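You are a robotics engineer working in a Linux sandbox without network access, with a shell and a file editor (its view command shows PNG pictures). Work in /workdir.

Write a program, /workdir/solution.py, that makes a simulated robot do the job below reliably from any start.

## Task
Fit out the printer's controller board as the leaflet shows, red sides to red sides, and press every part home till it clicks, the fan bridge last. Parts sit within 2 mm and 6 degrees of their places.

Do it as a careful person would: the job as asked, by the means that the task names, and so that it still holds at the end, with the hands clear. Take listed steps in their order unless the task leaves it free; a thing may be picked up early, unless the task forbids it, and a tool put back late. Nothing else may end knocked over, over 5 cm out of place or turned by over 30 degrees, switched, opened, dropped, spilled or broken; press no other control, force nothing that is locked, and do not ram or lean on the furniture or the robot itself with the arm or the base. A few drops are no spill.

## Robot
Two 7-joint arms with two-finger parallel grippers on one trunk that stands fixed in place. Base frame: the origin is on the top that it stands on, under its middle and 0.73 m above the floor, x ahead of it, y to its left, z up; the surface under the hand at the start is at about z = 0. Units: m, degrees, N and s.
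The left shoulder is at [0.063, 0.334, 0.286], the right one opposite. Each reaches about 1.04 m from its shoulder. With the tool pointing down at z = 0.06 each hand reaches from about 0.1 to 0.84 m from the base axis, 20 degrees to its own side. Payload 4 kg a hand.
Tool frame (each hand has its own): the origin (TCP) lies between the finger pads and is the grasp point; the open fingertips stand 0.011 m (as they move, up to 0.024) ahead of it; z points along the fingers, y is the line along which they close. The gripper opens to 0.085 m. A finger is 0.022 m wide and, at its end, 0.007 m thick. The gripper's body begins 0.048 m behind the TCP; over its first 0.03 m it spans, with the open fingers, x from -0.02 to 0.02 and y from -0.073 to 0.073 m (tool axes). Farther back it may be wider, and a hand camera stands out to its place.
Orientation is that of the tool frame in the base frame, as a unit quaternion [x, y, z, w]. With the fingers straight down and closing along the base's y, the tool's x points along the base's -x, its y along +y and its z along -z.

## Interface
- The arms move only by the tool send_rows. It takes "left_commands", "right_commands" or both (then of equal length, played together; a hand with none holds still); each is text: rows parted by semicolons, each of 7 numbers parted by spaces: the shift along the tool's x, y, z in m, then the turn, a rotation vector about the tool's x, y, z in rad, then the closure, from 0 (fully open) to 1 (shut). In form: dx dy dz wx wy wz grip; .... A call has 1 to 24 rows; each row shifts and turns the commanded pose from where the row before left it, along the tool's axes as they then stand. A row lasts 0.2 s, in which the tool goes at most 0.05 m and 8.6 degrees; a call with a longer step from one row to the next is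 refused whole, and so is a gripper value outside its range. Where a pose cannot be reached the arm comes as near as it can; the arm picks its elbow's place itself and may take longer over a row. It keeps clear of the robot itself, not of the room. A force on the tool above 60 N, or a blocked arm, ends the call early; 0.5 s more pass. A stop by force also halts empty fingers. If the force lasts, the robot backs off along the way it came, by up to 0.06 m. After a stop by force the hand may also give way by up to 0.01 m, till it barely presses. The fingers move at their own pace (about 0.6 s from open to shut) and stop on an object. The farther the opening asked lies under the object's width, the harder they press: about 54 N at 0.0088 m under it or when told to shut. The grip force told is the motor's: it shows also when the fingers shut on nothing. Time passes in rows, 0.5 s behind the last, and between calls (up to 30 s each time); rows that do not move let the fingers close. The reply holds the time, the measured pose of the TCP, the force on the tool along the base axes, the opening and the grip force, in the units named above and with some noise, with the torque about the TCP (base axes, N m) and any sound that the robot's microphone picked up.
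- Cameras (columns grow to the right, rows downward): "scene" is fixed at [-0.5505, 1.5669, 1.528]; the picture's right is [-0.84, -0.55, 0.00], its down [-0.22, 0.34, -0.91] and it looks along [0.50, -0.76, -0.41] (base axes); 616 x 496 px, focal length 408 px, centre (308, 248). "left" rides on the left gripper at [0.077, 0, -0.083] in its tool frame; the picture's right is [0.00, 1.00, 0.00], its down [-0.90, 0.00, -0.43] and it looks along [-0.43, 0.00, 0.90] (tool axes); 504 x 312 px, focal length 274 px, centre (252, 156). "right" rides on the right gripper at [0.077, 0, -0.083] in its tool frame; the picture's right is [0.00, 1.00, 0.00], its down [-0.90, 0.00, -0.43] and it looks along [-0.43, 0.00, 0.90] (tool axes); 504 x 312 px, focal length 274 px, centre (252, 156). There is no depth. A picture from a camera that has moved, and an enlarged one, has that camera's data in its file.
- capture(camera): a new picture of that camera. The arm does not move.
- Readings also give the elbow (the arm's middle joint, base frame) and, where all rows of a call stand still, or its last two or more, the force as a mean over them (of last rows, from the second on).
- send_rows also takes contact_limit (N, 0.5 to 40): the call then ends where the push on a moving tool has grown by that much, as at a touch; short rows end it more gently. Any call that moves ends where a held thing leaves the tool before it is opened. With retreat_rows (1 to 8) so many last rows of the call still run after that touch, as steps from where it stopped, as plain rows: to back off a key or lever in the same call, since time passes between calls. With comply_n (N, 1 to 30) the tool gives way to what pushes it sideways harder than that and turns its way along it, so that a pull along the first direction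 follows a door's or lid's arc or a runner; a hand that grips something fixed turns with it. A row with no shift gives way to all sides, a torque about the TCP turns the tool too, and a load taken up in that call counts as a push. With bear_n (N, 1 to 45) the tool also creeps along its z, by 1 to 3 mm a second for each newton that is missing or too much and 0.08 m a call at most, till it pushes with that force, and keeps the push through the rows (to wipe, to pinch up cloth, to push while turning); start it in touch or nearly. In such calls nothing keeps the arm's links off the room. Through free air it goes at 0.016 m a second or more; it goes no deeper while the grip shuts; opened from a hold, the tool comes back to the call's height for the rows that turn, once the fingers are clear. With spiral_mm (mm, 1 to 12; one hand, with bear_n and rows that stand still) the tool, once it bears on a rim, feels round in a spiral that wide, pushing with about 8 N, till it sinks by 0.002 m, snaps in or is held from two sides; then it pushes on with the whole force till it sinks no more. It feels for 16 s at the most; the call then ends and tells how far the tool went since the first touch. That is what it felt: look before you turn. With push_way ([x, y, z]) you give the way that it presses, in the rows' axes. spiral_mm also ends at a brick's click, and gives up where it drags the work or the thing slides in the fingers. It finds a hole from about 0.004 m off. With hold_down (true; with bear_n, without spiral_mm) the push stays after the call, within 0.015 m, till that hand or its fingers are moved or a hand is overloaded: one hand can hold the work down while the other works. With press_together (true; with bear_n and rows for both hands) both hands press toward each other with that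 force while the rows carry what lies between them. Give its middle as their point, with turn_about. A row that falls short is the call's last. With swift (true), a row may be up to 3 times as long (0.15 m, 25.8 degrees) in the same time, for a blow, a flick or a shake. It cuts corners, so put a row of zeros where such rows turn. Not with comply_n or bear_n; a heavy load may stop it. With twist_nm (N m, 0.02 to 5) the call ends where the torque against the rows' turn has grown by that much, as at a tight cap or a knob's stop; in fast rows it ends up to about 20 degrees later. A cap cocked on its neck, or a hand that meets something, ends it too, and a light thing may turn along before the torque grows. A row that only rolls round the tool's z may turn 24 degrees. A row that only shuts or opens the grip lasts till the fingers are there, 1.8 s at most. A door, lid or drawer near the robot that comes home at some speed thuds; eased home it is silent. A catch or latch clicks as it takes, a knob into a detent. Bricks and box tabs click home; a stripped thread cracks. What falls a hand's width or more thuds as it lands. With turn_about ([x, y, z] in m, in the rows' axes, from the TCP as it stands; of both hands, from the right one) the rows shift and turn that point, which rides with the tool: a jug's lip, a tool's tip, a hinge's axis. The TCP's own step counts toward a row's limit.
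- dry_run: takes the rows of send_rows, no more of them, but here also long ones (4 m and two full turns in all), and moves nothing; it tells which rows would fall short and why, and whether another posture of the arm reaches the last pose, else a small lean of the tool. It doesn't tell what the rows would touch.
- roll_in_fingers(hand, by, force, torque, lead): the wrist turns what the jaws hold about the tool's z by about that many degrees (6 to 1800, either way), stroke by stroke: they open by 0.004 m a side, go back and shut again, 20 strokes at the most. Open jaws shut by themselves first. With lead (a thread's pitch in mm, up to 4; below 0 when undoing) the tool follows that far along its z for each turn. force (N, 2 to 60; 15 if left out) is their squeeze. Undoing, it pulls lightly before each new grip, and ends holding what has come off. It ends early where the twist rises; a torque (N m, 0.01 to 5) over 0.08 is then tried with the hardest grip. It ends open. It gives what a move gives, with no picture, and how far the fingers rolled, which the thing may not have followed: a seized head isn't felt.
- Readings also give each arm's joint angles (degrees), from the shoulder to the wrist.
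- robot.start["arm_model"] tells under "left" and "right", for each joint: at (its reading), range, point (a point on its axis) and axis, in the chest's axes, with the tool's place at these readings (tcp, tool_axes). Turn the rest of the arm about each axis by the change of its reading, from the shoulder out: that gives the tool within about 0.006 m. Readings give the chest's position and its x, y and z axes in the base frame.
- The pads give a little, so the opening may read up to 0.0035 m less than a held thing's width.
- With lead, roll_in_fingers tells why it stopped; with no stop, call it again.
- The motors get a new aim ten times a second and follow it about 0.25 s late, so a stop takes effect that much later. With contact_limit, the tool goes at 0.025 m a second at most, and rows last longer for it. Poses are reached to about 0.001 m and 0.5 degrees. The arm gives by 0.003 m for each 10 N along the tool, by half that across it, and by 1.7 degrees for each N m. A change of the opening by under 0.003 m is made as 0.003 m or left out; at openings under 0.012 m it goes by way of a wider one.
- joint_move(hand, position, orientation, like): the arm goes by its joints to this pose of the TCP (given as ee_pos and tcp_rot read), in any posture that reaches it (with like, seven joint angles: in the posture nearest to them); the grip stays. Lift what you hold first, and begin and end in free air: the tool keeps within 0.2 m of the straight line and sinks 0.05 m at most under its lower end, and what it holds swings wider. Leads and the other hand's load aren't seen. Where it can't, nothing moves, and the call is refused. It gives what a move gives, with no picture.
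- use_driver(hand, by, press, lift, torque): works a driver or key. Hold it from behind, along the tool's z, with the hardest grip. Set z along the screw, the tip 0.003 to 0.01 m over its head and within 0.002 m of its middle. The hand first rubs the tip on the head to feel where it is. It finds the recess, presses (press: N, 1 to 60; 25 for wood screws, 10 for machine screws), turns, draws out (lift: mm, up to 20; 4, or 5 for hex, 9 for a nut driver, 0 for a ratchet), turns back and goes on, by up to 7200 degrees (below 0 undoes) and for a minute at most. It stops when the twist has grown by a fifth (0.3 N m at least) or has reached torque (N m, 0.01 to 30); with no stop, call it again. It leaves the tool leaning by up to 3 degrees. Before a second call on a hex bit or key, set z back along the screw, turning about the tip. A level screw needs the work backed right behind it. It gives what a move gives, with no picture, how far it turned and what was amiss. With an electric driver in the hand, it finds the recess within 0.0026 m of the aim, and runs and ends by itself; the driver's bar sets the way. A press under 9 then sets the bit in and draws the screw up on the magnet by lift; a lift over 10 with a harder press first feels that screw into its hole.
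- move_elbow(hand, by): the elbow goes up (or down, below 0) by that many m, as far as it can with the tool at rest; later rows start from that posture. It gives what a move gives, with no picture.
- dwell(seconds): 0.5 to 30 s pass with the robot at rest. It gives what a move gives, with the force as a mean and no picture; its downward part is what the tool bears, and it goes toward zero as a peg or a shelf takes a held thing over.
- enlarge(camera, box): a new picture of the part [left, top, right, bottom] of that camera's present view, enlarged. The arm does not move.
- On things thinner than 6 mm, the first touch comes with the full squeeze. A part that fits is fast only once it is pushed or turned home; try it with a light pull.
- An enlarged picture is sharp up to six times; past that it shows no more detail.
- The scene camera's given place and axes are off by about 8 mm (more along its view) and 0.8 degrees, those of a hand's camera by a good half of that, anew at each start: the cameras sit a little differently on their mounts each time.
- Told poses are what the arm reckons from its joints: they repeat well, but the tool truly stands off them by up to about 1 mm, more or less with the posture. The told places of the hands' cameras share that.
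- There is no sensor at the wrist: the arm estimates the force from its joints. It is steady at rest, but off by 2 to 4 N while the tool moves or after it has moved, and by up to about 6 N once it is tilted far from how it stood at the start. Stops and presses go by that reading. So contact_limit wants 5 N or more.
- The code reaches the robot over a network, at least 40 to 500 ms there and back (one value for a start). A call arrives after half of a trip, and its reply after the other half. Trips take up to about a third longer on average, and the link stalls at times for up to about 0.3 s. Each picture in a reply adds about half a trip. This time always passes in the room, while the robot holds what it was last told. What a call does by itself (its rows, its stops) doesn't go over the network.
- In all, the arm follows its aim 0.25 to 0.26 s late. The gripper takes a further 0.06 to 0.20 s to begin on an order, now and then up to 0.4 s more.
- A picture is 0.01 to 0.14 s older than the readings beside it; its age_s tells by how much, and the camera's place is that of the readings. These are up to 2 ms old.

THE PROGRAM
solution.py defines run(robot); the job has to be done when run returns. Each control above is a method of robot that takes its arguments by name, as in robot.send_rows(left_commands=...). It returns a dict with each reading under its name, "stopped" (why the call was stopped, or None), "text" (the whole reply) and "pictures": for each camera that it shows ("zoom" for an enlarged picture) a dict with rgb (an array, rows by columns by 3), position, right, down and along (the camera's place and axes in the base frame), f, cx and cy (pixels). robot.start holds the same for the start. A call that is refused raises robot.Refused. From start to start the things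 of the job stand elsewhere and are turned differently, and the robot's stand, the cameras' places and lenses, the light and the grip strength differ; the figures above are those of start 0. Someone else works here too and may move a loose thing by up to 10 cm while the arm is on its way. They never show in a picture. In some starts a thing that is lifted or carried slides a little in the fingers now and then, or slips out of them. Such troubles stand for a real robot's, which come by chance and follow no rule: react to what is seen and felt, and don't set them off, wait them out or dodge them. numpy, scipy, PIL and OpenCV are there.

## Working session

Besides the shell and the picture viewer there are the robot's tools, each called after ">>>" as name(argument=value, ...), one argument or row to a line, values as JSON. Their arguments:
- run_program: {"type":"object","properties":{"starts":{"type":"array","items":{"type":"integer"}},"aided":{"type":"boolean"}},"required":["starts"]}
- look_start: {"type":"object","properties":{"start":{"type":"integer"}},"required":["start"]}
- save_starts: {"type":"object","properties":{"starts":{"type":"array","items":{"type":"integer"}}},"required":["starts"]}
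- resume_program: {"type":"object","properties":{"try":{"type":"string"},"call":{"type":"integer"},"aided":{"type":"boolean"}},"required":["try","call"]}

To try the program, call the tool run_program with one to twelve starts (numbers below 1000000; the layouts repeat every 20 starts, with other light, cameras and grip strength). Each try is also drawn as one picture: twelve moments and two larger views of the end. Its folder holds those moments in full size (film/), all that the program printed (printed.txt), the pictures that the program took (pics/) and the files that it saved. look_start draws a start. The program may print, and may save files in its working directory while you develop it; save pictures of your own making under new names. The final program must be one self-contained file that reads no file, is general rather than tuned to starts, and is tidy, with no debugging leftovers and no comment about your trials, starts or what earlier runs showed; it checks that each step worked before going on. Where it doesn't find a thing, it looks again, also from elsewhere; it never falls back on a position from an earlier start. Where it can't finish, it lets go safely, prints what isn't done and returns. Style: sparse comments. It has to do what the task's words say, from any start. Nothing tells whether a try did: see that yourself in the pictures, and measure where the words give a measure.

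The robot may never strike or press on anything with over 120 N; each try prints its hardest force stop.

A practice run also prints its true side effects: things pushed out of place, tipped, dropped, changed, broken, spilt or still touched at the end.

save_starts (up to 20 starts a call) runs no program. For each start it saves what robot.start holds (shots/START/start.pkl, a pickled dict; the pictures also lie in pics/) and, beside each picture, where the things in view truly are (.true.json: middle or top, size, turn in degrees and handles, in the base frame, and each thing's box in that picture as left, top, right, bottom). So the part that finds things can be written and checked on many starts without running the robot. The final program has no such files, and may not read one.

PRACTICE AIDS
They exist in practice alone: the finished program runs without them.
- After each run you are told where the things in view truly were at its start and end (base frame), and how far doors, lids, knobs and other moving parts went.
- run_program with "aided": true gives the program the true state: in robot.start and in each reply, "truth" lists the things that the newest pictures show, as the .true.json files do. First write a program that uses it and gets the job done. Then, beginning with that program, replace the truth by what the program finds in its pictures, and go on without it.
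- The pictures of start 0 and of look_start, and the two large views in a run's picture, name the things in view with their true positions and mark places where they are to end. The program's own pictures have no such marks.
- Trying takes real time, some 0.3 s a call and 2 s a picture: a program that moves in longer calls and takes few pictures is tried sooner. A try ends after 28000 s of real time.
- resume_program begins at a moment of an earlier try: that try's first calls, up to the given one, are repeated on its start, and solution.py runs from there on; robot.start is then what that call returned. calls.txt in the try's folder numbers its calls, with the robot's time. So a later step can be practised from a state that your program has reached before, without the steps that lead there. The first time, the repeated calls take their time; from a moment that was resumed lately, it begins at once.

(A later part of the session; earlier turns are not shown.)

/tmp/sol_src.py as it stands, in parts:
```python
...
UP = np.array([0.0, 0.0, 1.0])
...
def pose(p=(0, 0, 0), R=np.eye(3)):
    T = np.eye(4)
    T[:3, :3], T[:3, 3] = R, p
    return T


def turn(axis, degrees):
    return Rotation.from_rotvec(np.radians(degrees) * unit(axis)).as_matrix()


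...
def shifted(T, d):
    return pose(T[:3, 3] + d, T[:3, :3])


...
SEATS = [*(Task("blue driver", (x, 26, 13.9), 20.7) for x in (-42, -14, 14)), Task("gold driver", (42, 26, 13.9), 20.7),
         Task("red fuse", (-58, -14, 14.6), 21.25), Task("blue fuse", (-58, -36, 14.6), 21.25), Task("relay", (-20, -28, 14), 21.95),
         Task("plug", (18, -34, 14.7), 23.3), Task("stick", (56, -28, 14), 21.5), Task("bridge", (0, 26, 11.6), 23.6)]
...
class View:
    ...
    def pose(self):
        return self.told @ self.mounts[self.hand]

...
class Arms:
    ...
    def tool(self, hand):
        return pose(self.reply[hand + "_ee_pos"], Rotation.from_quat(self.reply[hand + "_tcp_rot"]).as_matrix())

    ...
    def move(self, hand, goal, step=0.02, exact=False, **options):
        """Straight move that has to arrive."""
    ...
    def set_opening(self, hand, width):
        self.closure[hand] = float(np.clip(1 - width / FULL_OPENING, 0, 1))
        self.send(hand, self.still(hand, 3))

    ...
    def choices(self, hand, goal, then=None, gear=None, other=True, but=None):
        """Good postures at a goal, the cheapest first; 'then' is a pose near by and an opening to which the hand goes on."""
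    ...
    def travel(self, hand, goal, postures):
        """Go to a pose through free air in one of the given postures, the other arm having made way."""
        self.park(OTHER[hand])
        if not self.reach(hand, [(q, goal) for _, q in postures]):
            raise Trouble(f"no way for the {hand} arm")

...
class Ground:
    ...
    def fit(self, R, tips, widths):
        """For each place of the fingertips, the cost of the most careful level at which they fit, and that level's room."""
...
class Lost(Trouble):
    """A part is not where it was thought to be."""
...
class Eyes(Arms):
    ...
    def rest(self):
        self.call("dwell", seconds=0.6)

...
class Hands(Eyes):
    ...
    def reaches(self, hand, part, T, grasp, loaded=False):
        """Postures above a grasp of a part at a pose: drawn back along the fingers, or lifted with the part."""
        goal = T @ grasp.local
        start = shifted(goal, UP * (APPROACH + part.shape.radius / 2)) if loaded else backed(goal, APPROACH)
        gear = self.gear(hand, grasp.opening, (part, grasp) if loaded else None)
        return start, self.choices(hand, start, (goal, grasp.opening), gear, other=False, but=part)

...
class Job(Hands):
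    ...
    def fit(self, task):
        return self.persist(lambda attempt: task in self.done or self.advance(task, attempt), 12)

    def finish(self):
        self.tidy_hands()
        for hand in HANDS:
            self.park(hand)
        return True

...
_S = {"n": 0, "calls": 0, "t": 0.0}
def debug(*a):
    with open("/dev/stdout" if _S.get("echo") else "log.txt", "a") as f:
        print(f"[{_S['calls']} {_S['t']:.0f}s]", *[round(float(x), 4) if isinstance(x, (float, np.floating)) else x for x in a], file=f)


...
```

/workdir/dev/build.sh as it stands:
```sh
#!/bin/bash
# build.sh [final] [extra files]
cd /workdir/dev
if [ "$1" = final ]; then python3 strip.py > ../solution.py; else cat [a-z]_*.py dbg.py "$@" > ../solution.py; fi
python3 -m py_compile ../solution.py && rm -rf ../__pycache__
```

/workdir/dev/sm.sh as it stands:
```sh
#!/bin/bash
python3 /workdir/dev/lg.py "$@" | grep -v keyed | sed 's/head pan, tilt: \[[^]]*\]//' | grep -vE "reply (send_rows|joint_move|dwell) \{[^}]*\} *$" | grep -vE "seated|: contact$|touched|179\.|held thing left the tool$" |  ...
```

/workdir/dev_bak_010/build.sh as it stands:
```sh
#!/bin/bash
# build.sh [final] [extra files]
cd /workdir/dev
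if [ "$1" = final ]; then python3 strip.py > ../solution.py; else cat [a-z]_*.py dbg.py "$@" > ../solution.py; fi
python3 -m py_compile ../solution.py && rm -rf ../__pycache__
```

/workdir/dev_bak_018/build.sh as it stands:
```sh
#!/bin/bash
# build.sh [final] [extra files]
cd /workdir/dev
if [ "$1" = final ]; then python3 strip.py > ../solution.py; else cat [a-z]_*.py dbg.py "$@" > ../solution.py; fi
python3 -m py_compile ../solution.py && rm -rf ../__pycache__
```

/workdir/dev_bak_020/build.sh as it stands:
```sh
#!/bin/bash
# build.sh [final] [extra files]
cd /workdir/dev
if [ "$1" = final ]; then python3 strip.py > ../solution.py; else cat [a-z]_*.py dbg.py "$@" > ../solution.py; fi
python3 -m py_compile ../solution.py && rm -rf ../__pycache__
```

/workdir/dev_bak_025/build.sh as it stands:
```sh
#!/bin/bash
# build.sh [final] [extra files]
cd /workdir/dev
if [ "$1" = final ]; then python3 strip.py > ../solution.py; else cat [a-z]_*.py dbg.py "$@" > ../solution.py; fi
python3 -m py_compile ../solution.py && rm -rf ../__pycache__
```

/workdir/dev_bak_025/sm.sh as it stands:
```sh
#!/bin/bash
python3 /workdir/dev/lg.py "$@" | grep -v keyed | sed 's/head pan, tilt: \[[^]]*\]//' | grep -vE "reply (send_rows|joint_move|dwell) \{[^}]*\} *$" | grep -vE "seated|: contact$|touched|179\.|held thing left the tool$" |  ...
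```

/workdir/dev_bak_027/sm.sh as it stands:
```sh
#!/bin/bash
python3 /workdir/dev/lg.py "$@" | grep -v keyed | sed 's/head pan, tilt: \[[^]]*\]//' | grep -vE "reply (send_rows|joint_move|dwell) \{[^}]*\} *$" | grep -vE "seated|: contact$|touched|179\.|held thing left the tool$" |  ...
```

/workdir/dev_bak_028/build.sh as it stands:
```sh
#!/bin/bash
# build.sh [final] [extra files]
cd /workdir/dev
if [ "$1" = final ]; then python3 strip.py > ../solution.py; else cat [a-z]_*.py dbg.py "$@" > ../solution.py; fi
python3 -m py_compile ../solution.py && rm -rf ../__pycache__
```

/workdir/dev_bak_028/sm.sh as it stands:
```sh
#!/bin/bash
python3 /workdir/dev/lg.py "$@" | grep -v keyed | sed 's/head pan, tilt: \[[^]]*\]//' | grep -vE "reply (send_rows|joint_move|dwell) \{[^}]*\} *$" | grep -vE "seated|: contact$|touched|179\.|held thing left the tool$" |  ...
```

```bash
cd /workdir; cat > /tmp/probe_drop.py <<'EOF'

_ds = debug_survey
def debug_survey(job, views):
    _ds(job, views)
    _pickle.dump([(v.hand, cv2.imencode(".png", v.rgb)[1], v.f, v.centre, v.pose, [(s.lo[0, 1] * 2, P) for s, P in v.fingers], v.gain) for v in views], open(f"pan{_S['n']:03d}.pkl", "wb"))

def probe(j):
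    rng = np.random.default_rng(SEED)
    shares = list(SHARES)
    insert = j.insert
    def drop(hand, seat, task):
        if not shares:
            return insert(hand, seat, task)
        share = shares.pop(0)
        p, grasp = j.held[hand]
        home = pose(((0.144, 0.37)[len(shares) % 2], j.board.pose[1, 3] + rng.uniform(-0.05, 0.05), 0), turn(UP, rng.uniform(-20, 20)) @ seat[:3, :3])
        T = pose(home[:3, 3] + share * (seat - home)[:3, 3], home[:3, :3])
        start, postures = j.reaches(hand, p, shifted(T, 0.01 * UP), grasp, True)
        j.travel(hand, start, j.choices(hand, start))
        debug("DROP", share, p.pose[:3, 3])
        j.held[hand] = None
        j.set_opening(hand, 0.046)
        j.rest()
        j.move(hand, shifted(j.tool(hand), 0.1 * UP))
        j.things.remove(p)
        raise Lost("dropped")
    j.insert = drop
    for _ in range(3):
        if j.fit(SEATS[-1]):
            break
    j.finish()
    print(SEATS[-1] in j.done, shares)
SEED, SHARES = 0, (0, 0, 1, 0.5, 0.3, 0.8, 0.6)
EOF
python3 dev/st.py 028_start18 945 /tmp/probe_drop.py
```

```text
(no output)
```

>>> resume_program(
  try="028_start18",
  call=945,
)

```text
start 18: the program ran to its end; ended at 3812 s after 843 calls; force stops 0; side effects: none; picture: runs/031_start18/film.png
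truly, at the start (base frame, m): blue motor driver middle [0.281, 0.066, 0.012], turned -106.0 degrees; blue motor driver middle [0.257, 0.289, 0.007], turned -147.0 degrees; gold motor driver middle [0.041, 0.117, 0.007], turned -106.0 degrees; red fuse middle [0.274, -0.301, 0.002], turned 20.0 degrees; grey relay middle [0.364, 0.011, 0.008], turned 60.0 degrees; green terminal plug middle [0.362, -0.053, 0.007], turned 131.0 degrees; memory stick middle [0.361, 0.191, 0.028], turned -84.0 degrees; fan bridge middle [0.144, -0.009, 0.022], turned 78.0 degrees; controller leaflet middle [0.503, 0.01, 0.133], turned -92.0 degrees; driver holder middle [0.306, 0.185, 0.008], turned -84.0 degrees; gearbox leaflet middle [0.731, -0.005, 0.133], turned 90.0 degrees; fuse holder middle [0.285, -0.215, 0.008], turned -90.0 degrees
truly, at the end (base frame, m): blue motor driver middle [0.286, 0.017, 0.026], turned -90.0 degrees; red fuse middle [0.246, 0.033, 0.024], turned 90.0 degrees; blue fuse middle [0.224, 0.033, 0.024], turned -90.0 degrees; grey relay middle [0.232, -0.005, 0.029], turned -90.0 degrees; green terminal plug middle [0.226, -0.043, 0.025], turned -90.0 degrees; memory stick middle [0.232, -0.081, 0.032], turned -90.0 degrees; fan bridge middle [0.286, -0.025, 0.033], turned -90.0 degrees; feed knob middle [0.28, -0.605, 0.087], turned -90.0 degrees; black thumb nut middle [0.28, -0.566, 0.083], turned -90.0 degrees; extruder cover middle [0.28, -0.605, 0.072], turned -90.0 degrees; extruder leaflet middle [0.528, -0.605, 0.133], turned -90.0 degrees; red scrap tray middle [0.3, -0.795, 0.012], turned -90.0 degrees; new drive gear middle [0.25, -0.455, 0.01], turned -90.0 degrees
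True []
```

```bash
cd /workdir; W=230 dev/sm.sh 031_start18 | grep -vE "holder [0-9]|press|register" | head -150
```

```text
952 plan bridge [ 0.144 -0.008 0.021] 0.4 right 0.04 0.049 0.0676 False
966 DROP 0 [ 0.144 -0.011 0.11 ]
967  reply send_rows {}  | heard: thud
969 TROUBLE dropped
999 bridge 0.6934 [ 0.145 -0.011 0.022] 0.6823
1023 #4 survey bridge[145,-11,21]
1029 plan bridge [ 0.145 -0.011 0.021] 0.4 right 0.04 0.049 0.0799 False
1043 DROP 0 [ 0.371 -0.07 0.11 ]
1044  reply send_rows {}  | heard: thud
1046 TROUBLE dropped
1075 bridge 0.6664 [ 0.349 -0.065 0.022] 0.6554
1100 #8 survey bridge[349,-65,22]
1106 plan bridge [ 0.349 -0.065 0.021] 0.3 right 0.04 0.049 0.105 False
1179 bridge 0.6868 [ 0.335 -0.093 0.022] 0.6653
1216 #11 survey bridge[334,-92,21]
1222 plan bridge [ 0.334 -0.092 0.021] 0.4 right 0.04 0.049 0.2585 False
1236 DROP 1 [ 0.286 -0.024 0.121]
1237  reply send_rows {}  | heard: thud
1239 TROUBLE dropped
1268 bridge 0.7211 [ 0.299 -0.009 0.022] 0.4986
1297 #15 survey bridge[297,-14,35]
1303 plan bridge [ 0.297 -0.014 0.035] 0.4 right 0.04 0.049 0.0687 False
1316 DROP 0.5 [ 0.329 -0.02 0.116]
1317  reply send_rows {}  | heard: thud
1319 TROUBLE dropped
1348 bridge 0.2676 [ 0.283 -0.067 0.022] 0.2496
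1348 bridge 0.2929 [ 0.285 -0.015 0.022] 0.2541
1348 bridge 0.3113 [ 0.285 -0.041 0.022] 0.2898
1348 bridge 0.5183 [ 0.346 -0.087 0.029] 0.3875
1348 bridge 0.5183 [ 0.407 -0.064 0.051] 0.2066
1348 bridge 0.5183 [0.439 0.1 0.061] 0.2416
1365 #19 survey bridge[360,-85,17]
1371 #20 inspect bridge 0.7 change [ 2.9 -1.4 0.3 0.2 1.3 2.8]
1371 plan bridge [ 0.361 -0.082 0.019] 5.3 right 0.033 0.042 16.7221 True
1411 TROUBLE no way for the left arm
1416 lay bridge left [0.143 0.083 0.022]
1452 bridge 0.6484 [0.143 0.083 0.022] 0.6316
1477 #25 survey bridge[144,84,21]
1483 plan bridge [0.143 0.083 0.021] 0.4 right 0.04 0.049 0.1474 False
1497 DROP 0.8 [ 0.303 -0.019 0.119]
1498  reply send_rows {}  | heard: thud
1500 TROUBLE dropped
1563 bridge 0.1955 [ 0.345 -0.063 0.022] 0.2043
1563 bridge 0.1955 [ 0.367 -0.047 0.022] 0.1857
1563 bridge 0.1955 [ 0.361 -0.089 0.022] 0.1882
1563 bridge 0.6213 [ 0.349 -0.078 0.023] 0.3162
1609 #29 survey bridge[356,-77,21]
1615 plan bridge [ 0.356 -0.076 0.022] 4.3 right 0.0332 0.0422 0.2667 True
1659 DROP 0.6 [ 0.229 -0.011 0.116]
1660  reply send_rows {}  | heard: thud
1662 TROUBLE dropped
1692 bridge 0.6856 [ 0.201 -0.027 0.022] 0.3828
1713 #35 survey bridge[205,-29,32]
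1719 plan bridge [ 0.205 -0.03 0.032] 0.4 right 0.04 0.049 8.4733 False
1777  reply send_rows {} right hand out of reach, approached as far as the arm can: row 2 (row 2: the arm would meet the other arm; short by 0.01 m and 0.0 degrees) | 
```

```bash
cd /workdir; grep -nE "^\[(110[6-9]|11[1-4][0-9]|13[7-9][0-9]|14[0-2][0-9]|17[2-9][0-9]) " runs/031_start18/log.txt | cut -c1-260 | grep -v register
```

```text
40:[1106 2197s] #9 inspect bridge 0.69 change [-0.059  0.413 -0.195  0.404  0.058  0.022]
41:[1106 2197s] plan bridge [ 0.349 -0.065  0.021] 0.3 right 0.04 0.049 0.105 False
42:[1110 2205s] #10 pick bridge 0.85 change [-0.291  0.017  0.009 -0.053 -0.003  0.004]
43:[1115 2214s] touched right False 0.0 -0.1329
44:[1116 2216s] grip right 0.04 0.0399 52.4 [ 0.594 -0.158 -0.267]
45:[1118 2220s]   reply send_rows {} head pan, tilt: [14.8, 59.9] | stopped in row 5 (right hand): the held thing left the tool; the commanded pose is now the measured one
46:[1118 2220s] TROUBLE the right hand was stopped: stopped in row 5 (right hand): the held thing left the tool; the commanded pose is now the measured one
47:[1119 2222s]   reply joint_move {'hand': 'right'} head pan, tilt: [14.8, 59.9]
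105:[1371 2847s] #20 inspect bridge 0.78 change [ 2.932 -1.402  0.326  0.25   1.343  2.811]
106:[1371 2847s] plan bridge [ 0.361 -0.082  0.019] 5.3 right 0.033 0.042 16.7221 True
107:[1378 2861s] #21 pick bridge 0.63 change [ 0.187  0.106  0.25   0.072 -0.062  0.002]
108:[1383 2870s] touched right False 0.0 -0.4667
109:[1384 2872s] grip right 0.033 0.0327 53.0 [0.13  0.148 0.367]
110:[1387 2876s] #22 held bridge 0.64 change [ 0.436  0.353  0.846 -0.024 -0.234  0.099]
111:[1387 2876s] meeting 101 24
112:[1396 2908s] #23 held bridge 0.68 change [-0.524 -0.737 -0.741  0.261  0.33   0.129]
113:[1401 2918s] touched left False 0.0 -0.3711
114:[1402 2920s] grip left 0.04 0.0399 53.0 [ 0.245 -0.065  0.156]
115:[1407 2925s] #24 held bridge 0.74 change [ 0.208 -0.052 -0.332  0.141  0.037 -0.341]
116:[1411 2936s] TROUBLE no way for the left arm
117:[1416 2954s] lay bridge left [0.143 0.083 0.022]
182:[1723 3702s] #37 pick bridge 0.86 change [-0.303  0.643 -0.074  0.055  0.031  0.023]
183:[1728 3711s] touched right False 0.0 -0.3449
184:[1729 3712s] grip right 0.04 0.0399 52.8 [-0.513 -0.541 -0.142]
185:[1732 3716s] #38 held bridge 0.72 change [ 0.351 -0.149 -0.299 -0.031 -0.146 -0.548]
186:[1738 3741s] watch 300 48 0.6713
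189:[1741 3742s] #39 held bridge 0.78 change [-0.269 -0.122  0.564 -0.06   0.077 -0.011]
192:[1747 3750s] #40 held bridge 0.74 change [-0.158  0.118 -0.093 -0.052  0.084  0.063]
193:[1751 3757s] aligned bridge right half-turned
194:[1751 3757s]   press [ 0.307  0.247 14.061] [0. 0. 0.] 0
195:[1752 3758s]   press [ 0.007  0.047 12.461] [-0.2 -0.1 -0.1] 0
196:[1753 3759s]   press [-0.193 -0.053 11.061] [-0.1  0.3 -0.1] 0
197:[1754 3761s]   press [0.007 0.047 9.761] [ 0.1 -0.9  1.2] 0
198:[1755 3762s]   press [-0.293  0.147  8.561] [-0.4 -0.8  0.9] 0
199:[1756 3764s]   press [-0.193 -0.053  7.461] [-0.9 -0.6  0.4] 0
200:[1757 3765s]   press [-0.393 -0.053  6.161] [-0.3 -0.9  0.4] 0
201:[1758 3766s]   press [ 0.107 -0.153  4.561] [-0.7 -1.1  0.4] 0
202:[1759 3768s]   press [0.007 0.047 3.561] [-0.7 -0.1  0.2] 0
203:[1760 3769s]   press [0.007 0.047 1.961] [-0.7  0.3  0.4] 0
204:[1761 3770s]   press [0.007 0.047 1.361] [-1.2  0.4  1.3] 0
205:[1762 3772s]   press [-0.093  0.047  1.161] [-1.9 -0.7  5.2] 0
206:[1763 3773s]   press [-0.093  0.047  1.161] [-2.3 -1.3  7.8] 0
207:[1764 3774s]   press [-0.093  0.047  1.061] [-3.  -2.4 12.6] 0
208:[1765 3776s]   press [-0.093  0.047  1.061] [-3.6 -3.3 17.1] 0
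209:[1766 3777s]   press [-0.093  0.047  0.961] [-4.2 -4.  22. ] 0
210:[1767 3778s]   press [-0.093  0.047  0.961] [-4.6 -4.5 24.3] 0
211:[1768 3780s]   press [-0.093  0.047  0.961] [-4.2 -3.3 28. ] 0
212:[1769 3781s]   press [-0.093  0.047  0.861] [-4.7 -4.3 32.5] 0
213:[1770 3783s]   reply send_rows {} head pan, tilt: [14.8, 59.9] | heard: snap
214:[1770 3783s]   press [-0.193 -0.153 -0.039] [-5.2 -5.1 35.2] 1
215:[1771 3784s]   reply send_rows {} head pan, tilt: [14.8, 59.9]
216:[1771 3784s]   press [-0.293 -0.053 -0.039] [-5.4 -5.6 39.5] 1
217:[1772 3785s]   eased [-0.293 -0.153 -0.039] [-1.   0.4  0.8]
220:[1776 3789s] #41 seated bridge 0.73 change [ 0.024 -0.151  0.093 -0.064 -0.186 -0.116]
221:[1777 3793s]   reply send_rows {} right hand out of reach, approached as far as the arm can: row 2 (row 2: the arm would meet the other arm; short by 0.01 m and 0.0 degrees) | head pan, tilt: [14.8, 59.9]
222:[1778 3795s]   reply joint_move {'hand': 'left'} head pan, tilt: [14.8, 59.9]
```

View /workdir/runs/031_start18/film.png

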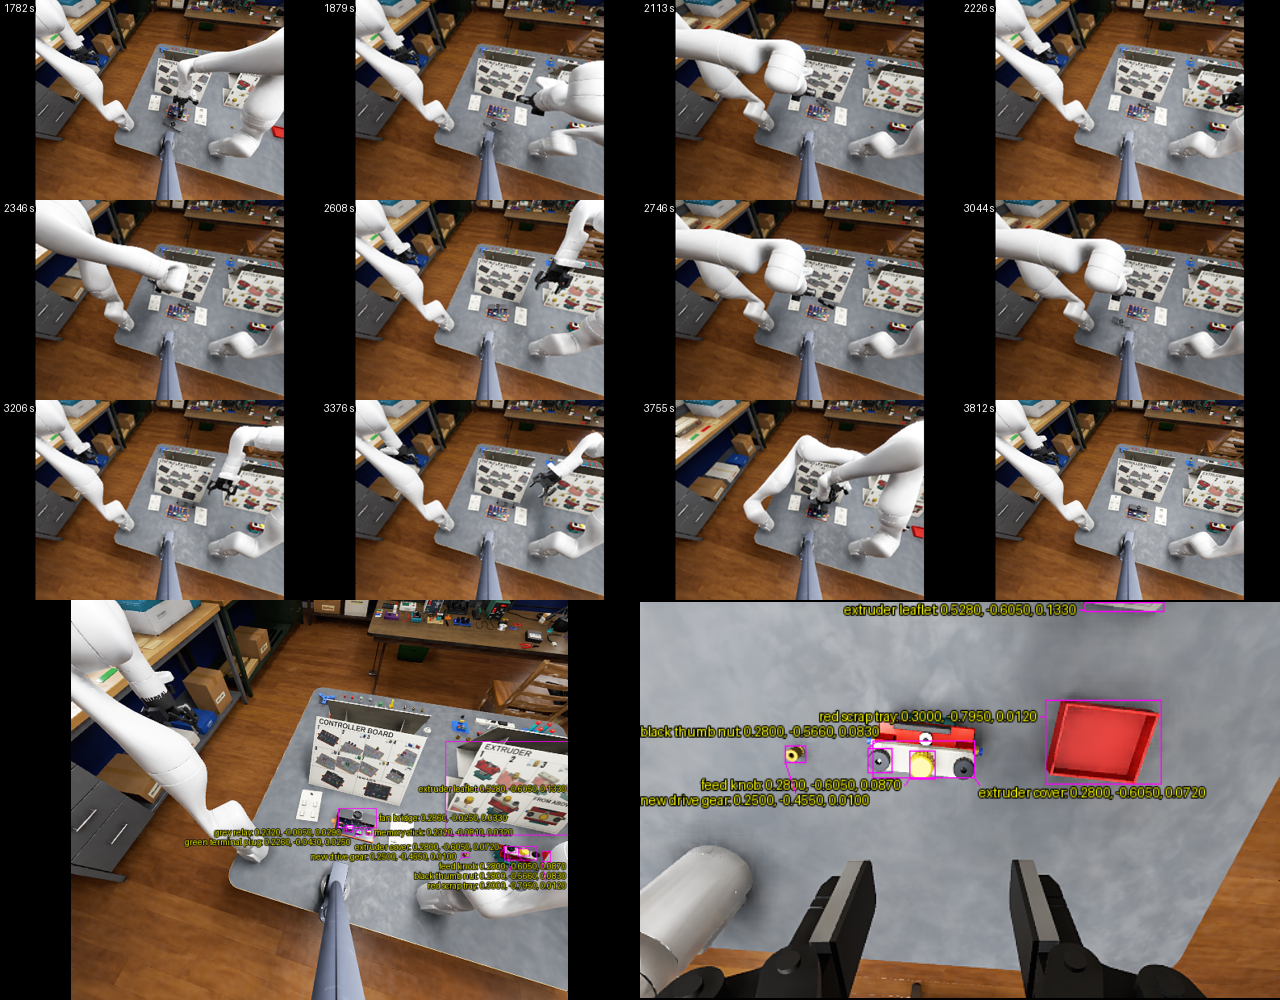

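```bash
cd /workdir; dev/build.sh; rm -rf dev_bak_032; mkdir dev_bak_032; cp dev/*.py dev_bak_032/; df -h /workdir | tail -1; du -sh runs
```

```text
/dev/vda        252G  4.1G   78G   5% /
2.4G	runs
```

>>> run_program(
  starts=[16,33,39,21,30,35],
)

```text
start 16: the program ran to its end; ended at 2863 s after 1500 calls; force stops 0; side effects: none; picture: runs/032_start16/film.png
truly, at the start (base frame, m): blue motor driver middle [0.334, 0.223, 0.011], turned -20.0 degrees; grey relay middle [0.342, 0.135, 0.013], turned -7.0 degrees; green terminal plug middle [0.399, 0.049, 0.012], turned -177.0 degrees; fan bridge middle [0.378, 0.26, 0.022], turned -86.0 degrees; fuse holder middle [0.328, 0.084, 0.008], turned -84.0 degrees; controller leaflet middle [0.529, 0.275, 0.133], turned -90.0 degrees; driver holder middle [0.274, 0.483, 0.008], turned -84.0 degrees; gearbox leaflet middle [0.731, 0.295, 0.133], turned 90.0 degrees; extruder cover middle [0.28, -0.305, 0.072], turned -90.0 degrees; extruder leaflet middle [0.529, -0.305, 0.133], turned -90.0 degrees
truly, at the end (base frame, m): blue motor driver middle [0.286, 0.289, 0.025], turned -90.0 degrees; blue motor driver middle [0.286, 0.317, 0.025], turned -90.0 degrees; blue motor driver middle [0.286, 0.261, 0.025], turned -90.0 degrees; gold motor driver middle [0.286, 0.233, 0.025], turned -90.0 degrees; blue fuse middle [0.224, 0.333, 0.024], turned -90.0 degrees; grey relay middle [0.232, 0.295, 0.029], turned -91.0 degrees; green terminal plug middle [0.226, 0.257, 0.025], turned 90.0 degrees; memory stick middle [0.232, 0.219, 0.032], turned 91.0 degrees; fan bridge middle [0.286, 0.275, 0.033], turned -90.0 degrees; red scrap tray middle [0.3, -0.495, 0.012], turned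 -90.0 degrees; driver holder middle [0.274, 0.483, 0.008], turned -84.0 degrees; extruder cover middle [0.28, -0.305, 0.072], turned -90.0 degrees; extruder leaflet middle [0.529, -0.305, 0.133], turned -90.0 degrees
All parts are fitted.

start 33: the program ran to its end; ended at 2616 s after 1453 calls; force stops 0; side effects: none; picture: runs/032_start33/film.png
truly, at the start (base frame, m): blue motor driver middle [0.358, 0.133, 0.007], turned -134.0 degrees; blue motor driver middle [0.182, 0.303, 0.007], turned 57.0 degrees; blue motor driver middle [0.26, 0.106, 0.023], turned 48.0 degrees; gold motor driver middle [0.084, 0.136, 0.007], turned -142.0 degrees; red fuse middle [0.337, -0.272, 0.002], turned -118.0 degrees; grey relay middle [0.166, -0.05, 0.013], turned -114.0 degrees; green terminal plug middle [0.158, 0.061, 0.007], turned 16.0 degrees; memory stick middle [0.35, 0.258, 0.028], turned -93.0 degrees; fan bridge middle [0.367, 0.042, 0.022], turned -84.0 degrees; controller leaflet middle [0.529, 0.075, 0.133], turned -90.0 degrees; driver holder middle [0.295, 0.261, 0.008], turned -93.0 degrees; fuse holder middle [0.158, -0.085, 0.008], turned -100.0 degrees; black thumb nut middle [0.28, -0.466, 0.083], turned -90.0 degrees; extruder leaflet middle [0.529, -0.505, 0.133], turned -90.0 degrees; feed knob middle [0.28, -0.505, 0.087], turned -90.0 degrees; gearbox leaflet middle [0.731, 0.095, 0.133], turned 90.0 degrees
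truly, at the end (base frame, m): blue motor driver middle [0.286, 0.061, 0.025], turned -90.0 degrees; red fuse middle [0.246, 0.133, 0.024], turned 90.0 degrees; blue fuse middle [0.224, 0.133, 0.024], turned 90.0 degrees; grey relay middle [0.232, 0.095, 0.029], turned -90.0 degrees; green terminal plug middle [0.226, 0.057, 0.025], turned -90.0 degrees; memory stick middle [0.232, 0.019, 0.032], turned -90.0 degrees; fan bridge middle [0.286, 0.075, 0.033], turned 90.0 degrees; feed knob middle [0.28, -0.505, 0.087], turned -90.0 degrees; extruder cover middle [0.28, -0.505, 0.072], turned -90.0 degrees; black thumb nut middle [0.28, -0.466, 0.083], turned -90.0 degrees; red scrap tray middle [0.3, -0.695, 0.012], turned -90.0 degrees; extruder leaflet middle [0.529, -0.505, 0.133], turned -90.0 degrees; new drive gear middle [0.25, -0.355, 0.01], turned -90.0 degrees
All parts are fitted.

start 39: the program ran to its end; ended at 2250 s after 1165 calls; force stops 0; side effects: none; picture: runs/032_start39/film.png
truly, at the start (base frame, m): blue motor driver middle [0.414, 0.18, 0.007], turned 4.0 degrees; blue fuse middle [0.399, -0.102, 0.002], turned 119.0 degrees; grey relay middle [0.33, -0.304, 0.008], turned 13.0 degrees; fan bridge middle [0.373, 0.005, 0.022], turned -74.0 degrees; controller leaflet middle [0.529, -0.025, 0.133], turned -90.0 degrees; driver holder middle [0.268, 0.166, 0.008], turned -85.0 degrees; fuse holder middle [0.198, -0.258, 0.008], turned -83.0 degrees; gearbox leaflet middle [0.731, -0.005, 0.133], turned 90.0 degrees
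truly, at the end (base frame, m): blue motor driver middle [0.286, -0.011, 0.025], turned -90.0 degrees; blue motor driver middle [0.286, -0.039, 0.025], turned -90.0 degrees; blue motor driver middle [0.286, 0.017, 0.025], turned -90.0 degrees; gold motor driver middle [0.286, -0.067, 0.025], turned -91.0 degrees; red fuse middle [0.246, 0.033, 0.024], turned 90.0 degrees; blue fuse middle [0.224, 0.033, 0.024], turned -90.0 degrees; grey relay middle [0.232, -0.005, 0.029], turned -91.0 degrees; green terminal plug middle [0.226, -0.043, 0.025], turned -90.0 degrees; memory stick middle [0.232, -0.081, 0.032], turned -90.0 degrees; fan bridge middle [0.286, -0.025, 0.033], turned -90.0 degrees; feed knob middle [0.28, -0.605, 0.087], turned -90.0 degrees; black thumb nut middle [0.28, -0.566, 0.083], turned -90.0 degrees; extruder cover middle [0.28, -0.605, 0.072], turned -90.0 degrees; extruder leaflet middle [0.528, -0.605, 0.133], turned -90.0 degrees; red scrap tray middle [0.3, -0.795, 0.012], turned -90.0 degrees
All parts are fitted.

start 21: the program ran to its end; ended at 3072 s after 1538 calls; force stops 0; side effects: none; picture: runs/032_start21/film.png
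truly, at the start (base frame, m): blue motor driver middle [0.353, 0.032, 0.007], turned 138.0 degrees; gold motor driver middle [0.378, 0.265, 0.007], turned -146.0 degrees; grey relay middle [0.393, -0.268, 0.008], turned -93.0 degrees; memory stick middle [0.38, 0.135, 0.028], turned -92.0 degrees; fan bridge middle [0.288, -0.081, 0.022], turned -139.0 degrees; controller leaflet middle [0.522, -0.015, 0.133], turned -91.0 degrees; driver holder middle [0.325, 0.138, 0.008], turned -92.0 degrees; fuse holder middle [0.285, -0.215, 0.008], turned -90.0 degrees; gearbox leaflet middle [0.731, -0.005, 0.133], turned 90.0 degrees; extruder leaflet middle [0.528, -0.605, 0.133], turned -90.0 degrees
truly, at the end (base frame, m): blue motor driver middle [0.286, -0.039, 0.025], turned -90.0 degrees; blue motor driver middle [0.286, -0.011, 0.025], turned -90.0 degrees; blue motor driver middle [0.286, 0.017, 0.025], turned -90.0 degrees; gold motor driver middle [0.286, -0.067, 0.025], turned -90.0 degrees; red fuse middle [0.246, 0.033, 0.024], turned 90.0 degrees; blue fuse middle [0.224, 0.033, 0.024], turned -90.0 degrees; grey relay middle [0.232, -0.005, 0.029], turned -90.0 degrees; green terminal plug middle [0.226, -0.043, 0.025], turned 90.0 degrees; memory stick middle [0.232, -0.081, 0.032], turned -90.0 degrees; fan bridge middle [0.286, -0.025, 0.033], turned -90.0 degrees; feed knob middle [0.28, -0.605, 0.087], turned -90.0 degrees; black thumb nut middle [0.28, -0.566, 0.083], turned -90.0 degrees; extruder cover middle [0.28, -0.605, 0.072], turned -90.0 degrees; extruder leaflet middle [0.528, -0.605, 0.133], turned -90.0 degrees; red scrap tray middle [0.3, -0.795, 0.012], turned -90.0 degrees; new drive gear middle [0.25, -0.455, 0.01], turned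 -90.0 degrees
All parts are fitted.

start 30: the program ran to its end; ended at 1817 s after 1020 calls; force stops 0; side effects: none; picture: runs/032_start30/film.png
truly, at the start (base frame, m): blue motor driver middle [0.282, 0.218, 0.008], turned 116.0 degrees; blue motor driver middle [0.169, -0.058, 0.007], turned -29.0 degrees; blue motor driver middle [0.074, 0.19, 0.007], turned 78.0 degrees; gold motor driver middle [0.115, 0.067, 0.007], turned 112.0 degrees; red fuse middle [0.086, 0.086, 0.002], turned -40.0 degrees; grey relay middle [0.079, -0.09, 0.008], turned 66.0 degrees; green terminal plug middle [0.296, -0.327, 0.007], turned -111.0 degrees; memory stick middle [0.352, 0.162, 0.028], turned -89.0 degrees; fan bridge middle [0.28, -0.114, 0.022], turned -152.0 degrees; controller leaflet middle [0.486, -0.053, 0.133], turned -90.0 degrees; driver holder middle [0.297, 0.161, 0.008], turned -89.0 degrees; gearbox leaflet middle [0.731, -0.005, 0.133], turned 90.0 degrees; fuse holder middle [0.261, -0.265, 0.008], turned -91.0 degrees
truly, at the end (base frame, m): blue motor driver middle [0.286, -0.039, 0.025], turned -90.0 degrees; blue motor driver middle [0.286, -0.011, 0.025], turned -90.0 degrees; blue motor driver middle [0.286, 0.017, 0.025], turned -90.0 degrees; gold motor driver middle [0.286, -0.067, 0.025], turned -90.0 degrees; red fuse middle [0.246, 0.033, 0.024], turned 90.0 degrees; blue fuse middle [0.224, 0.033, 0.024], turned -90.0 degrees; grey relay middle [0.232, -0.005, 0.029], turned -90.0 degrees; green terminal plug middle [0.226, -0.043, 0.025], turned -90.0 degrees; memory stick middle [0.232, -0.081, 0.032], turned -90.0 degrees; fan bridge middle [0.286, -0.025, 0.033], turned 90.0 degrees; feed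 knob middle [0.28, -0.605, 0.087], turned -90.0 degrees; black thumb nut middle [0.28, -0.566, 0.083], turned -90.0 degrees; extruder cover middle [0.28, -0.605, 0.072], turned -90.0 degrees; extruder leaflet middle [0.528, -0.605, 0.133], turned -90.0 degrees; red scrap tray middle [0.3, -0.795, 0.012], turned -90.0 degrees; new drive gear middle [0.25, -0.455, 0.01], turned -90.0 degrees
All parts are fitted.

start 35: the program ran to its end; ended at 6994 s after 4097 calls; force stops 0; side effects: none; picture: runs/032_start35/film.png
truly, at the start (base frame, m): blue motor driver middle [0.15, 0.128, 0.007], turned -72.0 degrees; blue motor driver middle [0.402, 0.321, 0.007], turned 14.0 degrees; gold motor driver middle [0.38, 0.083, 0.007], turned 29.0 degrees; blue fuse middle [0.104, -0.056, 0.002], turned -34.0 degrees; grey relay middle [0.139, 0.263, 0.008], turned -159.0 degrees; green terminal plug middle [0.147, 0.211, 0.007], turned -21.0 degrees; fan bridge middle [0.38, 0.175, 0.022], turned -90.0 degrees; controller leaflet middle [0.515, 0.214, 0.133], turned -89.0 degrees; fuse holder middle [0.285, -0.015, 0.008], turned -90.0 degrees; new drive gear middle [0.25, -0.255, 0.01], turned -90.0 degrees; driver holder middle [0.213, 0.386, 0.008], turned -106.0 degrees; gearbox leaflet middle [0.731, 0.195, 0.133], turned 90.0 degrees
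truly, at the end (base frame, m): grey relay middle [0.232, 0.195, 0.029], turned -89.0 degrees; green terminal plug middle [0.226, 0.157, 0.025], turned 89.0 degrees; fan bridge middle [0.15, -0.097, 0.022], turned 108.0 degrees; red scrap tray middle [0.3, -0.595, 0.012], turned -90.0 degrees; feed knob middle [0.28, -0.405, 0.087], turned -90.0 degrees; extruder cover middle [0.28, -0.405, 0.072], turned -90.0 degrees; black thumb nut middle [0.28, -0.366, 0.083], turned -90.0 degrees; extruder leaflet middle [0.529, -0.405, 0.133], turned -90.0 degrees; driver holder middle [0.213, 0.386, 0.008], turned -106.0 degrees
Not fitted: red fuse, bridge. Last setback: no red fuse is to be seen.
```

```bash
cd /workdir; W=260 dev/sm.sh 032_start35 | grep -vE "holder [0-9]|press|register|spot|bridge 0" | head -120
```

```text
120 #1 survey bridge[380,174,21] plug[147,211,5] relay[138,264,6] blue f[103,-57,0] red fu[151,-25,0] stick[266,372,25] blue d[402,321,7] blue d[148,127,6] blue d[324,392,7] gold d[379,84,7]
127 plan blue driver [0.324 0.392 0.007] 5.0 left 0.0203 0.0293 12.8683 True
209 plan blue driver [0.149 0.127 0.007] 5.0 right 0.0203 0.0293 13.7151 True
260 #15 held blue driver 0.6 change [ 0.7 -0.3 -0.0 0.5 -1.2 0.3 ]
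298 aside blue driver [0.402 0.321 0.007] 1.6786 left 0.0203 0.0293 1.4519
314 lay blue driver left [0.353 0.461 0.008]
326 plan blue driver [0.354 0.461 0.007] 5.0 left 0.0203 0.0293 13.8958 True
409 aside gold driver [0.378 0.082 0.007] 9.5429 right 0.0139 0.0229 28.5953
423 lay gold driver right [0.115 0.109 0.009]
435 #32 inspect gold driver 0.8 change [-2.4 0.2 1.6 5.2 21.5 0.4]
435 plan gold driver [0.115 0.11 0.007] 4.9 right 0.0203 0.0293 13.1212 True
489 #37 held gold driver 0.6 change [ 0.6 -0.3 -0.2 -0.0 -0.7 0.0]
523 plan red fuse [ 0.151 -0.024 0.002] 10.3 left 0.0182 0.0272 3.6994 True
616 #43 survey bridge[380,174,21] plug[147,211,5] blue f[103,-57,1] relay[139,264,6] stick[266,372,26]
616 TROUBLE no red fuse is to be seen
681 #44 survey bridge[382,174,21] plug[147,211,6] blue f[103,-57,1] relay[139,263,7] stick[266,371,27]
687 aside bridge [0.379 0.174 0.021] 0.2577 right 0.04 0.049 0.3096
701 lay bridge right [ 0.224 -0.135 0.022]
880 #48 survey bridge[223,-134,22] plug[146,211,7] blue f[103,-56,2] relay[138,263,8] stick[266,371,27]
880 TROUBLE no red fuse is to be seen
1022 #49 survey bridge[224,-135,22] plug[146,211,7] stick[265,371,28] relay[138,263,8] blue f[102,-57,2]
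1022 TROUBLE no red fuse is to be seen
1175 #50 survey bridge[224,-134,22] plug[147,212,6] stick[265,372,27] relay[138,263,7] blue f[103,-56,2]
1181 aside bridge [ 0.224 -0.135 0.022] 0.3712 left 0.04 0.049 0.3265
1202 lay bridge left [ 0.136 -0.159 0.022]
1385 #54 survey bridge[135,-160,23] plug[146,211,7] stick[265,371,27] blue f[103,-55,3] relay[138,263,8]
1385 TROUBLE no red fuse is to be seen
1565 #55 survey bridge[135,-161,22] plug[147,211,7] stick[266,371,28] relay[138,263,8] blue f[104,-57,2]
1565 TROUBLE no red fuse is to be seen
1730 #56 survey bridge[136,-160,21] stick[265,371,27] plug[146,211,6] blue f[102,-57,2] relay[138,263,8]
1736 aside bridge [ 0.135 -0.16 0.022] 0.3804 left 0.04 0.049 0.289
1757 lay bridge left [ 0.24 -0.156 0.022]
1928 #60 survey bridge[239,-155,21] plug[146,211,6] stick[265,371,28] relay[138,263,7] blue f[103,-56,1]
1928 TROUBLE no red fuse is to be seen
1999 #61 survey bridge[239,-157,21] plug[147,211,6] blue f[103,-57,1] relay[138,263,7] stick[266,371,27]
1999 TROUBLE no red fuse is to be seen
2139 #62 survey bridge[239,-156,21] plug[146,211,7] stick[266,372,27] relay[138,263,8] blue f[103,-57,2]
2145 aside bridge [ 0.24 -0.156 0.022] 0.3668 right 0.04 0.049 0.126
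2159 lay bridge right [ 0.373 -0.114 0.022]
2171 aside blue fuse [ 0.102 -0.056 0.002] 4.1989 left 0.0189 0.0279 27.1433
2192 lay blue fuse left [ 0.116 -0.099 0.003]
2210 #69 inspect blue fuse 0.8 change [ 1.0 -0.4 -0.1 -11.1 -0.0 0.0]
2210 plan blue fuse [ 0.115 -0.099 0.002] 10.6 left 0.0182 0.0272 3.3369 True
2303 plan relay [0.138 0.263 0.008] 5.3 left 0.022 0.031 30.4282 True
2396 plan plug [0.147 0.211 0.007] 3.8 right 0.021 0.03 0.1949 True
2485 #93 inspect stick 0.8 change [ 0.3 0.2 0.3 0.0 -0.2 178.3]
2485 plan stick [0.266 0.371 0.028] 1.0 left 0.0074 0.0164 15.2877 False
2728 #99 survey bridge[373,-115,21]
2728 TROUBLE no red fuse is to be seen
2866 #100 survey bridge[372,-115,21]
2866 TROUBLE no red fuse is to be seen
2916 #101 survey bridge[373,-115,20]
2922 aside bridge [ 0.373 -0.114 0.021] 0.2997 right 0.04 0.049 0.2851
2936 lay bridge right [ 0.251 -0.155 0.022]
3038 #105 survey bridge[251,-155,22]
3038 TROUBLE no red fuse is to be seen
3139 #106 survey bridge[251,-154,23]
3139 TROUBLE no red fuse is to be seen
3287 #107 survey bridge[251,-154,22]
3293 aside bridge [ 0.252 -0.155 0.021] 0.2894 right 0.04 0.049 0.3592
3307 lay bridge right [ 0.141 -0.072 0.022]
3421 #111 survey bridge[141,-71,21]
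3421 TROUBLE no red fuse is to be seen
3568 #112 survey bridge[141,-72,22]
3568 TROUBLE no red fuse is to be seen
3724 #113 survey bridge[141,-71,22]
3730 aside bridge [ 0.141 -0.071 0.022] 0.3151 right 0.04 0.049 0.1738
3744 lay bridge right [ 0.257 -0.141 0.022]
3858 #117 survey bridge[257,-139,22]
3858 TROUBLE no red fuse is to be seen
3908 #118 survey bridge[256,-142,21]
3908 TROUBLE no red fuse is to be seen
3996 #119 survey bridge[257,-142,22]
4002 aside bridge [ 0.258 -0.141 0.022] 0.3251 right 0.04 0.049 0.0518
4016 lay bridge right [ 0.149 -0.098 0.022]
```

```bash
cd /workdir; for s in 16 33 39 21 30; do echo == $s; grep -E "TROUBLE|BUG" runs/032_start$s/log.txt | cut -c1-170; done
```

```text
== 16
[305 590s] TROUBLE the right arm was stopped: stopped (right hand): the held thing left the tool; the commanded pose is now the measured one
[912 1712s] TROUBLE the right arm was stopped: stopped (right hand): the held thing left the tool; the commanded pose is now the measured one
[1047 1992s] TROUBLE the relay is not in the left hand as it should be
[1236 2358s] TROUBLE the right arm was stopped: stopped (right hand): the held thing left the tool; the commanded pose is now the measured one
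== 33
[335 655s] TROUBLE the left arm was stopped: stopped (left hand): the held thing left the tool; the commanded pose is now the measured one
[627 1109s] TROUBLE the right arm was stopped: stopped (right hand): the held thing left the tool; the commanded pose is now the measured one
[1317 2321s] TROUBLE the right hand was stopped: stopped in row 5 (right hand): the held thing left the tool; the commanded pose is now the measured one
== 39
[304 615s] TROUBLE the blue driver has moved
== 21
[214 450s] TROUBLE something is in the way of the right hand
[318 651s] TROUBLE the right hand was stopped: stopped in row 6 (right hand): the held thing left the tool; the commanded pose is now the measured one
[423 878s] TROUBLE something is in the way of the right hand
[529 1104s] TROUBLE something is in the way of the right hand
[570 1197s] TROUBLE the blue driver is not where it was
[673 1413s] TROUBLE the right arm was stopped: stopped (right hand): the held thing left the tool; the commanded pose is now the measured one
[958 1981s] TROUBLE the left hand did not get hold of the red fuse
== 30
```

```bash
cd /workdir; grep -nE "^\[(5[2-9][0-9]|6[01][0-9]) " runs/032_start35/log.txt | cut -c1-260 | grep -v register; sed -n 525,560p runs/032_start35/calls.txt | cut -c1-250; cat /tmp/tr.py
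```

```text
178:[523 983s] #40 inspect red fuse 0.85 change [ -0.51   -1.802  -1.089   1.082  -0.161 179.747]
179:[523 983s] plan red fuse [ 0.151 -0.024  0.002] 10.3 left 0.0182 0.0272 3.6994 True
180:[532 1011s] #41 pick red fuse 0.87 change [ 0.688  1.015  0.629 -0.058  0.045  0.011]
181:[537 1019s]   reply send_rows {'contact_limit': 6} head pan, tilt: [47.0, 61.9] | stopped in row 9 (left hand): the force on the tool changed by as much as was asked; the commanded pose now lies on the row's line, as far along as the tool got
182:[537 1019s] touched left True 0.005 -1.9627
183:[538 1020s]   reply send_rows {} head pan, tilt: [47.0, 61.9]
184:[539 1022s] grip left 0.0182 0.0183 20.6 [0.419 0.471 0.853]
185:[542 1025s] #42 held red fuse 0.82 change [ 0.225 -0.206 -0.13   1.247  0.364 -0.02 ]
186:[542 1025s] meeting 103 24
187:[542 1025s] refused left 4 [ 72.6  23.4  -6.6 123.8   8.7  30.1 146. ] [ 30.695  35.023   0.    123.192  93.005 -37.279 131.984] [ 0.343 -0.057  0.106]
188:[546 1038s]   reply joint_move {'hand': 'right'} head pan, tilt: [47.0, 61.9] | stopped (left hand): the held thing left the tool; the commanded pose is now the measured one
189:[546 1038s] TROUBLE the right arm was stopped: stopped (left hand): the held thing left the tool; the commanded pose is now the measured one
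190:[547 1040s]   reply joint_move {'hand': 'left'} head pan, tilt: [47.0, 61.9]
191:[582 1118s] holder 22584.4586 [ 0.284 -0.017  0.   ]
192:[582 1118s] holder 19077.2506 [0.214 0.388 0.   ]
193:[582 1118s] bridge 0.6476 [0.379 0.175 0.022] 0.5998
194:[616 1166s] spot [0.147 0.215 0.005] green [1.   1.   0.98 0.98] plug 0.8419 200.1468
195:[616 1166s] spot [ 0.099 -0.057  0.005] blue [0.99 0.96 0.83] blue fuse 0.8718 125.1261
196:[616 1166s] spot [0.265 0.371 0.032] gold [0.85 0.85 0.91 0.93] stick 0.8069 80.5183
197:[616 1166s] spot [0.145 0.273 0.005] red [0.67 0.78 0.51 0.52] relay 0.8484 125.7023
198:[616 1166s] spot [0.225 0.161 0.005] blue [0.   0.   0.52 0.66] blue fuse 0.5927 13.1356
199:[616 1166s] spot [0.225 0.147 0.032] blue [0.   0.   0.31 0.6 ] blue fuse 0.4852 9.5527
200:[616 1166s] #43 survey [('leaflet', [537, 213, 107], 20), ('holder', [283, -16, 8], 0), ('holder', [212, 387, 8], 0), ('bridge', [380, 174, 21], 0), ('plug', [147, 211, 5], 91), ('blue fuse', [103, -57, 1], 87), ('relay', [139, 264, 6], 89), ('stick', [266
201:[616 1166s] TROUBLE no red fuse is to be seen
525 990.6 s joint_move
526 994.3 s joint_move
527 997.9 s joint_move
528 1001.5 s joint_move
529 1005.2 s joint_move
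530 1008.7 s joint_move
531 1010.7 s send_rows
532 1010.9 s enlarge
533 1013.0 s send_rows
534 1014.3 s send_rows
535 1015.5 s send_rows
536 1016.8 s send_rows
537 1019.2 s send_rows
538 1020.5 s send_rows
539 1021.9 s send_rows
540 1023.5 s send_rows
541 1025.4 s send_rows
542 1025.5 s enlarge
543 1030.5 s joint_move
544 1033.3 s joint_move
545 1035.4 s send_rows
546 1037.7 s joint_move
547 1039.6 s joint_move
548 1042.6 s joint_move
549 1044.7 s joint_move
550 1047.1 s joint_move
551 1048.9 s joint_move
552 1050.8 s send_rows
553 1053.0 s joint_move
554 1054.8 s send_rows
555 1069.3 s joint_move
556 1070.5 s dwell
557 1070.7 s enlarge
558 1070.9 s enlarge
559 1071.1 s enlarge
560 1071.3 s enlarge
import pickle,sys,numpy as np
np.set_printoptions(precision=1,suppress=True,linewidth=200)
run,lo,hi,h=sys.argv[1],int(sys.argv[2]),int(sys.argv[3]),sys.argv[4]
f=open(f'/workdir/runs/{run}/states.pkl','rb')
while True:
    try: n,s=pickle.load(f)
    except EOFError: break
    if lo<=n<=hi:
        r=s['reply']; print(n,r['time_s'],np.array(r[h+'_ee_pos'])*1000,r[h+'_wrist_force'],r[h+'_opening'],r[h+'_gripper_force'])
```

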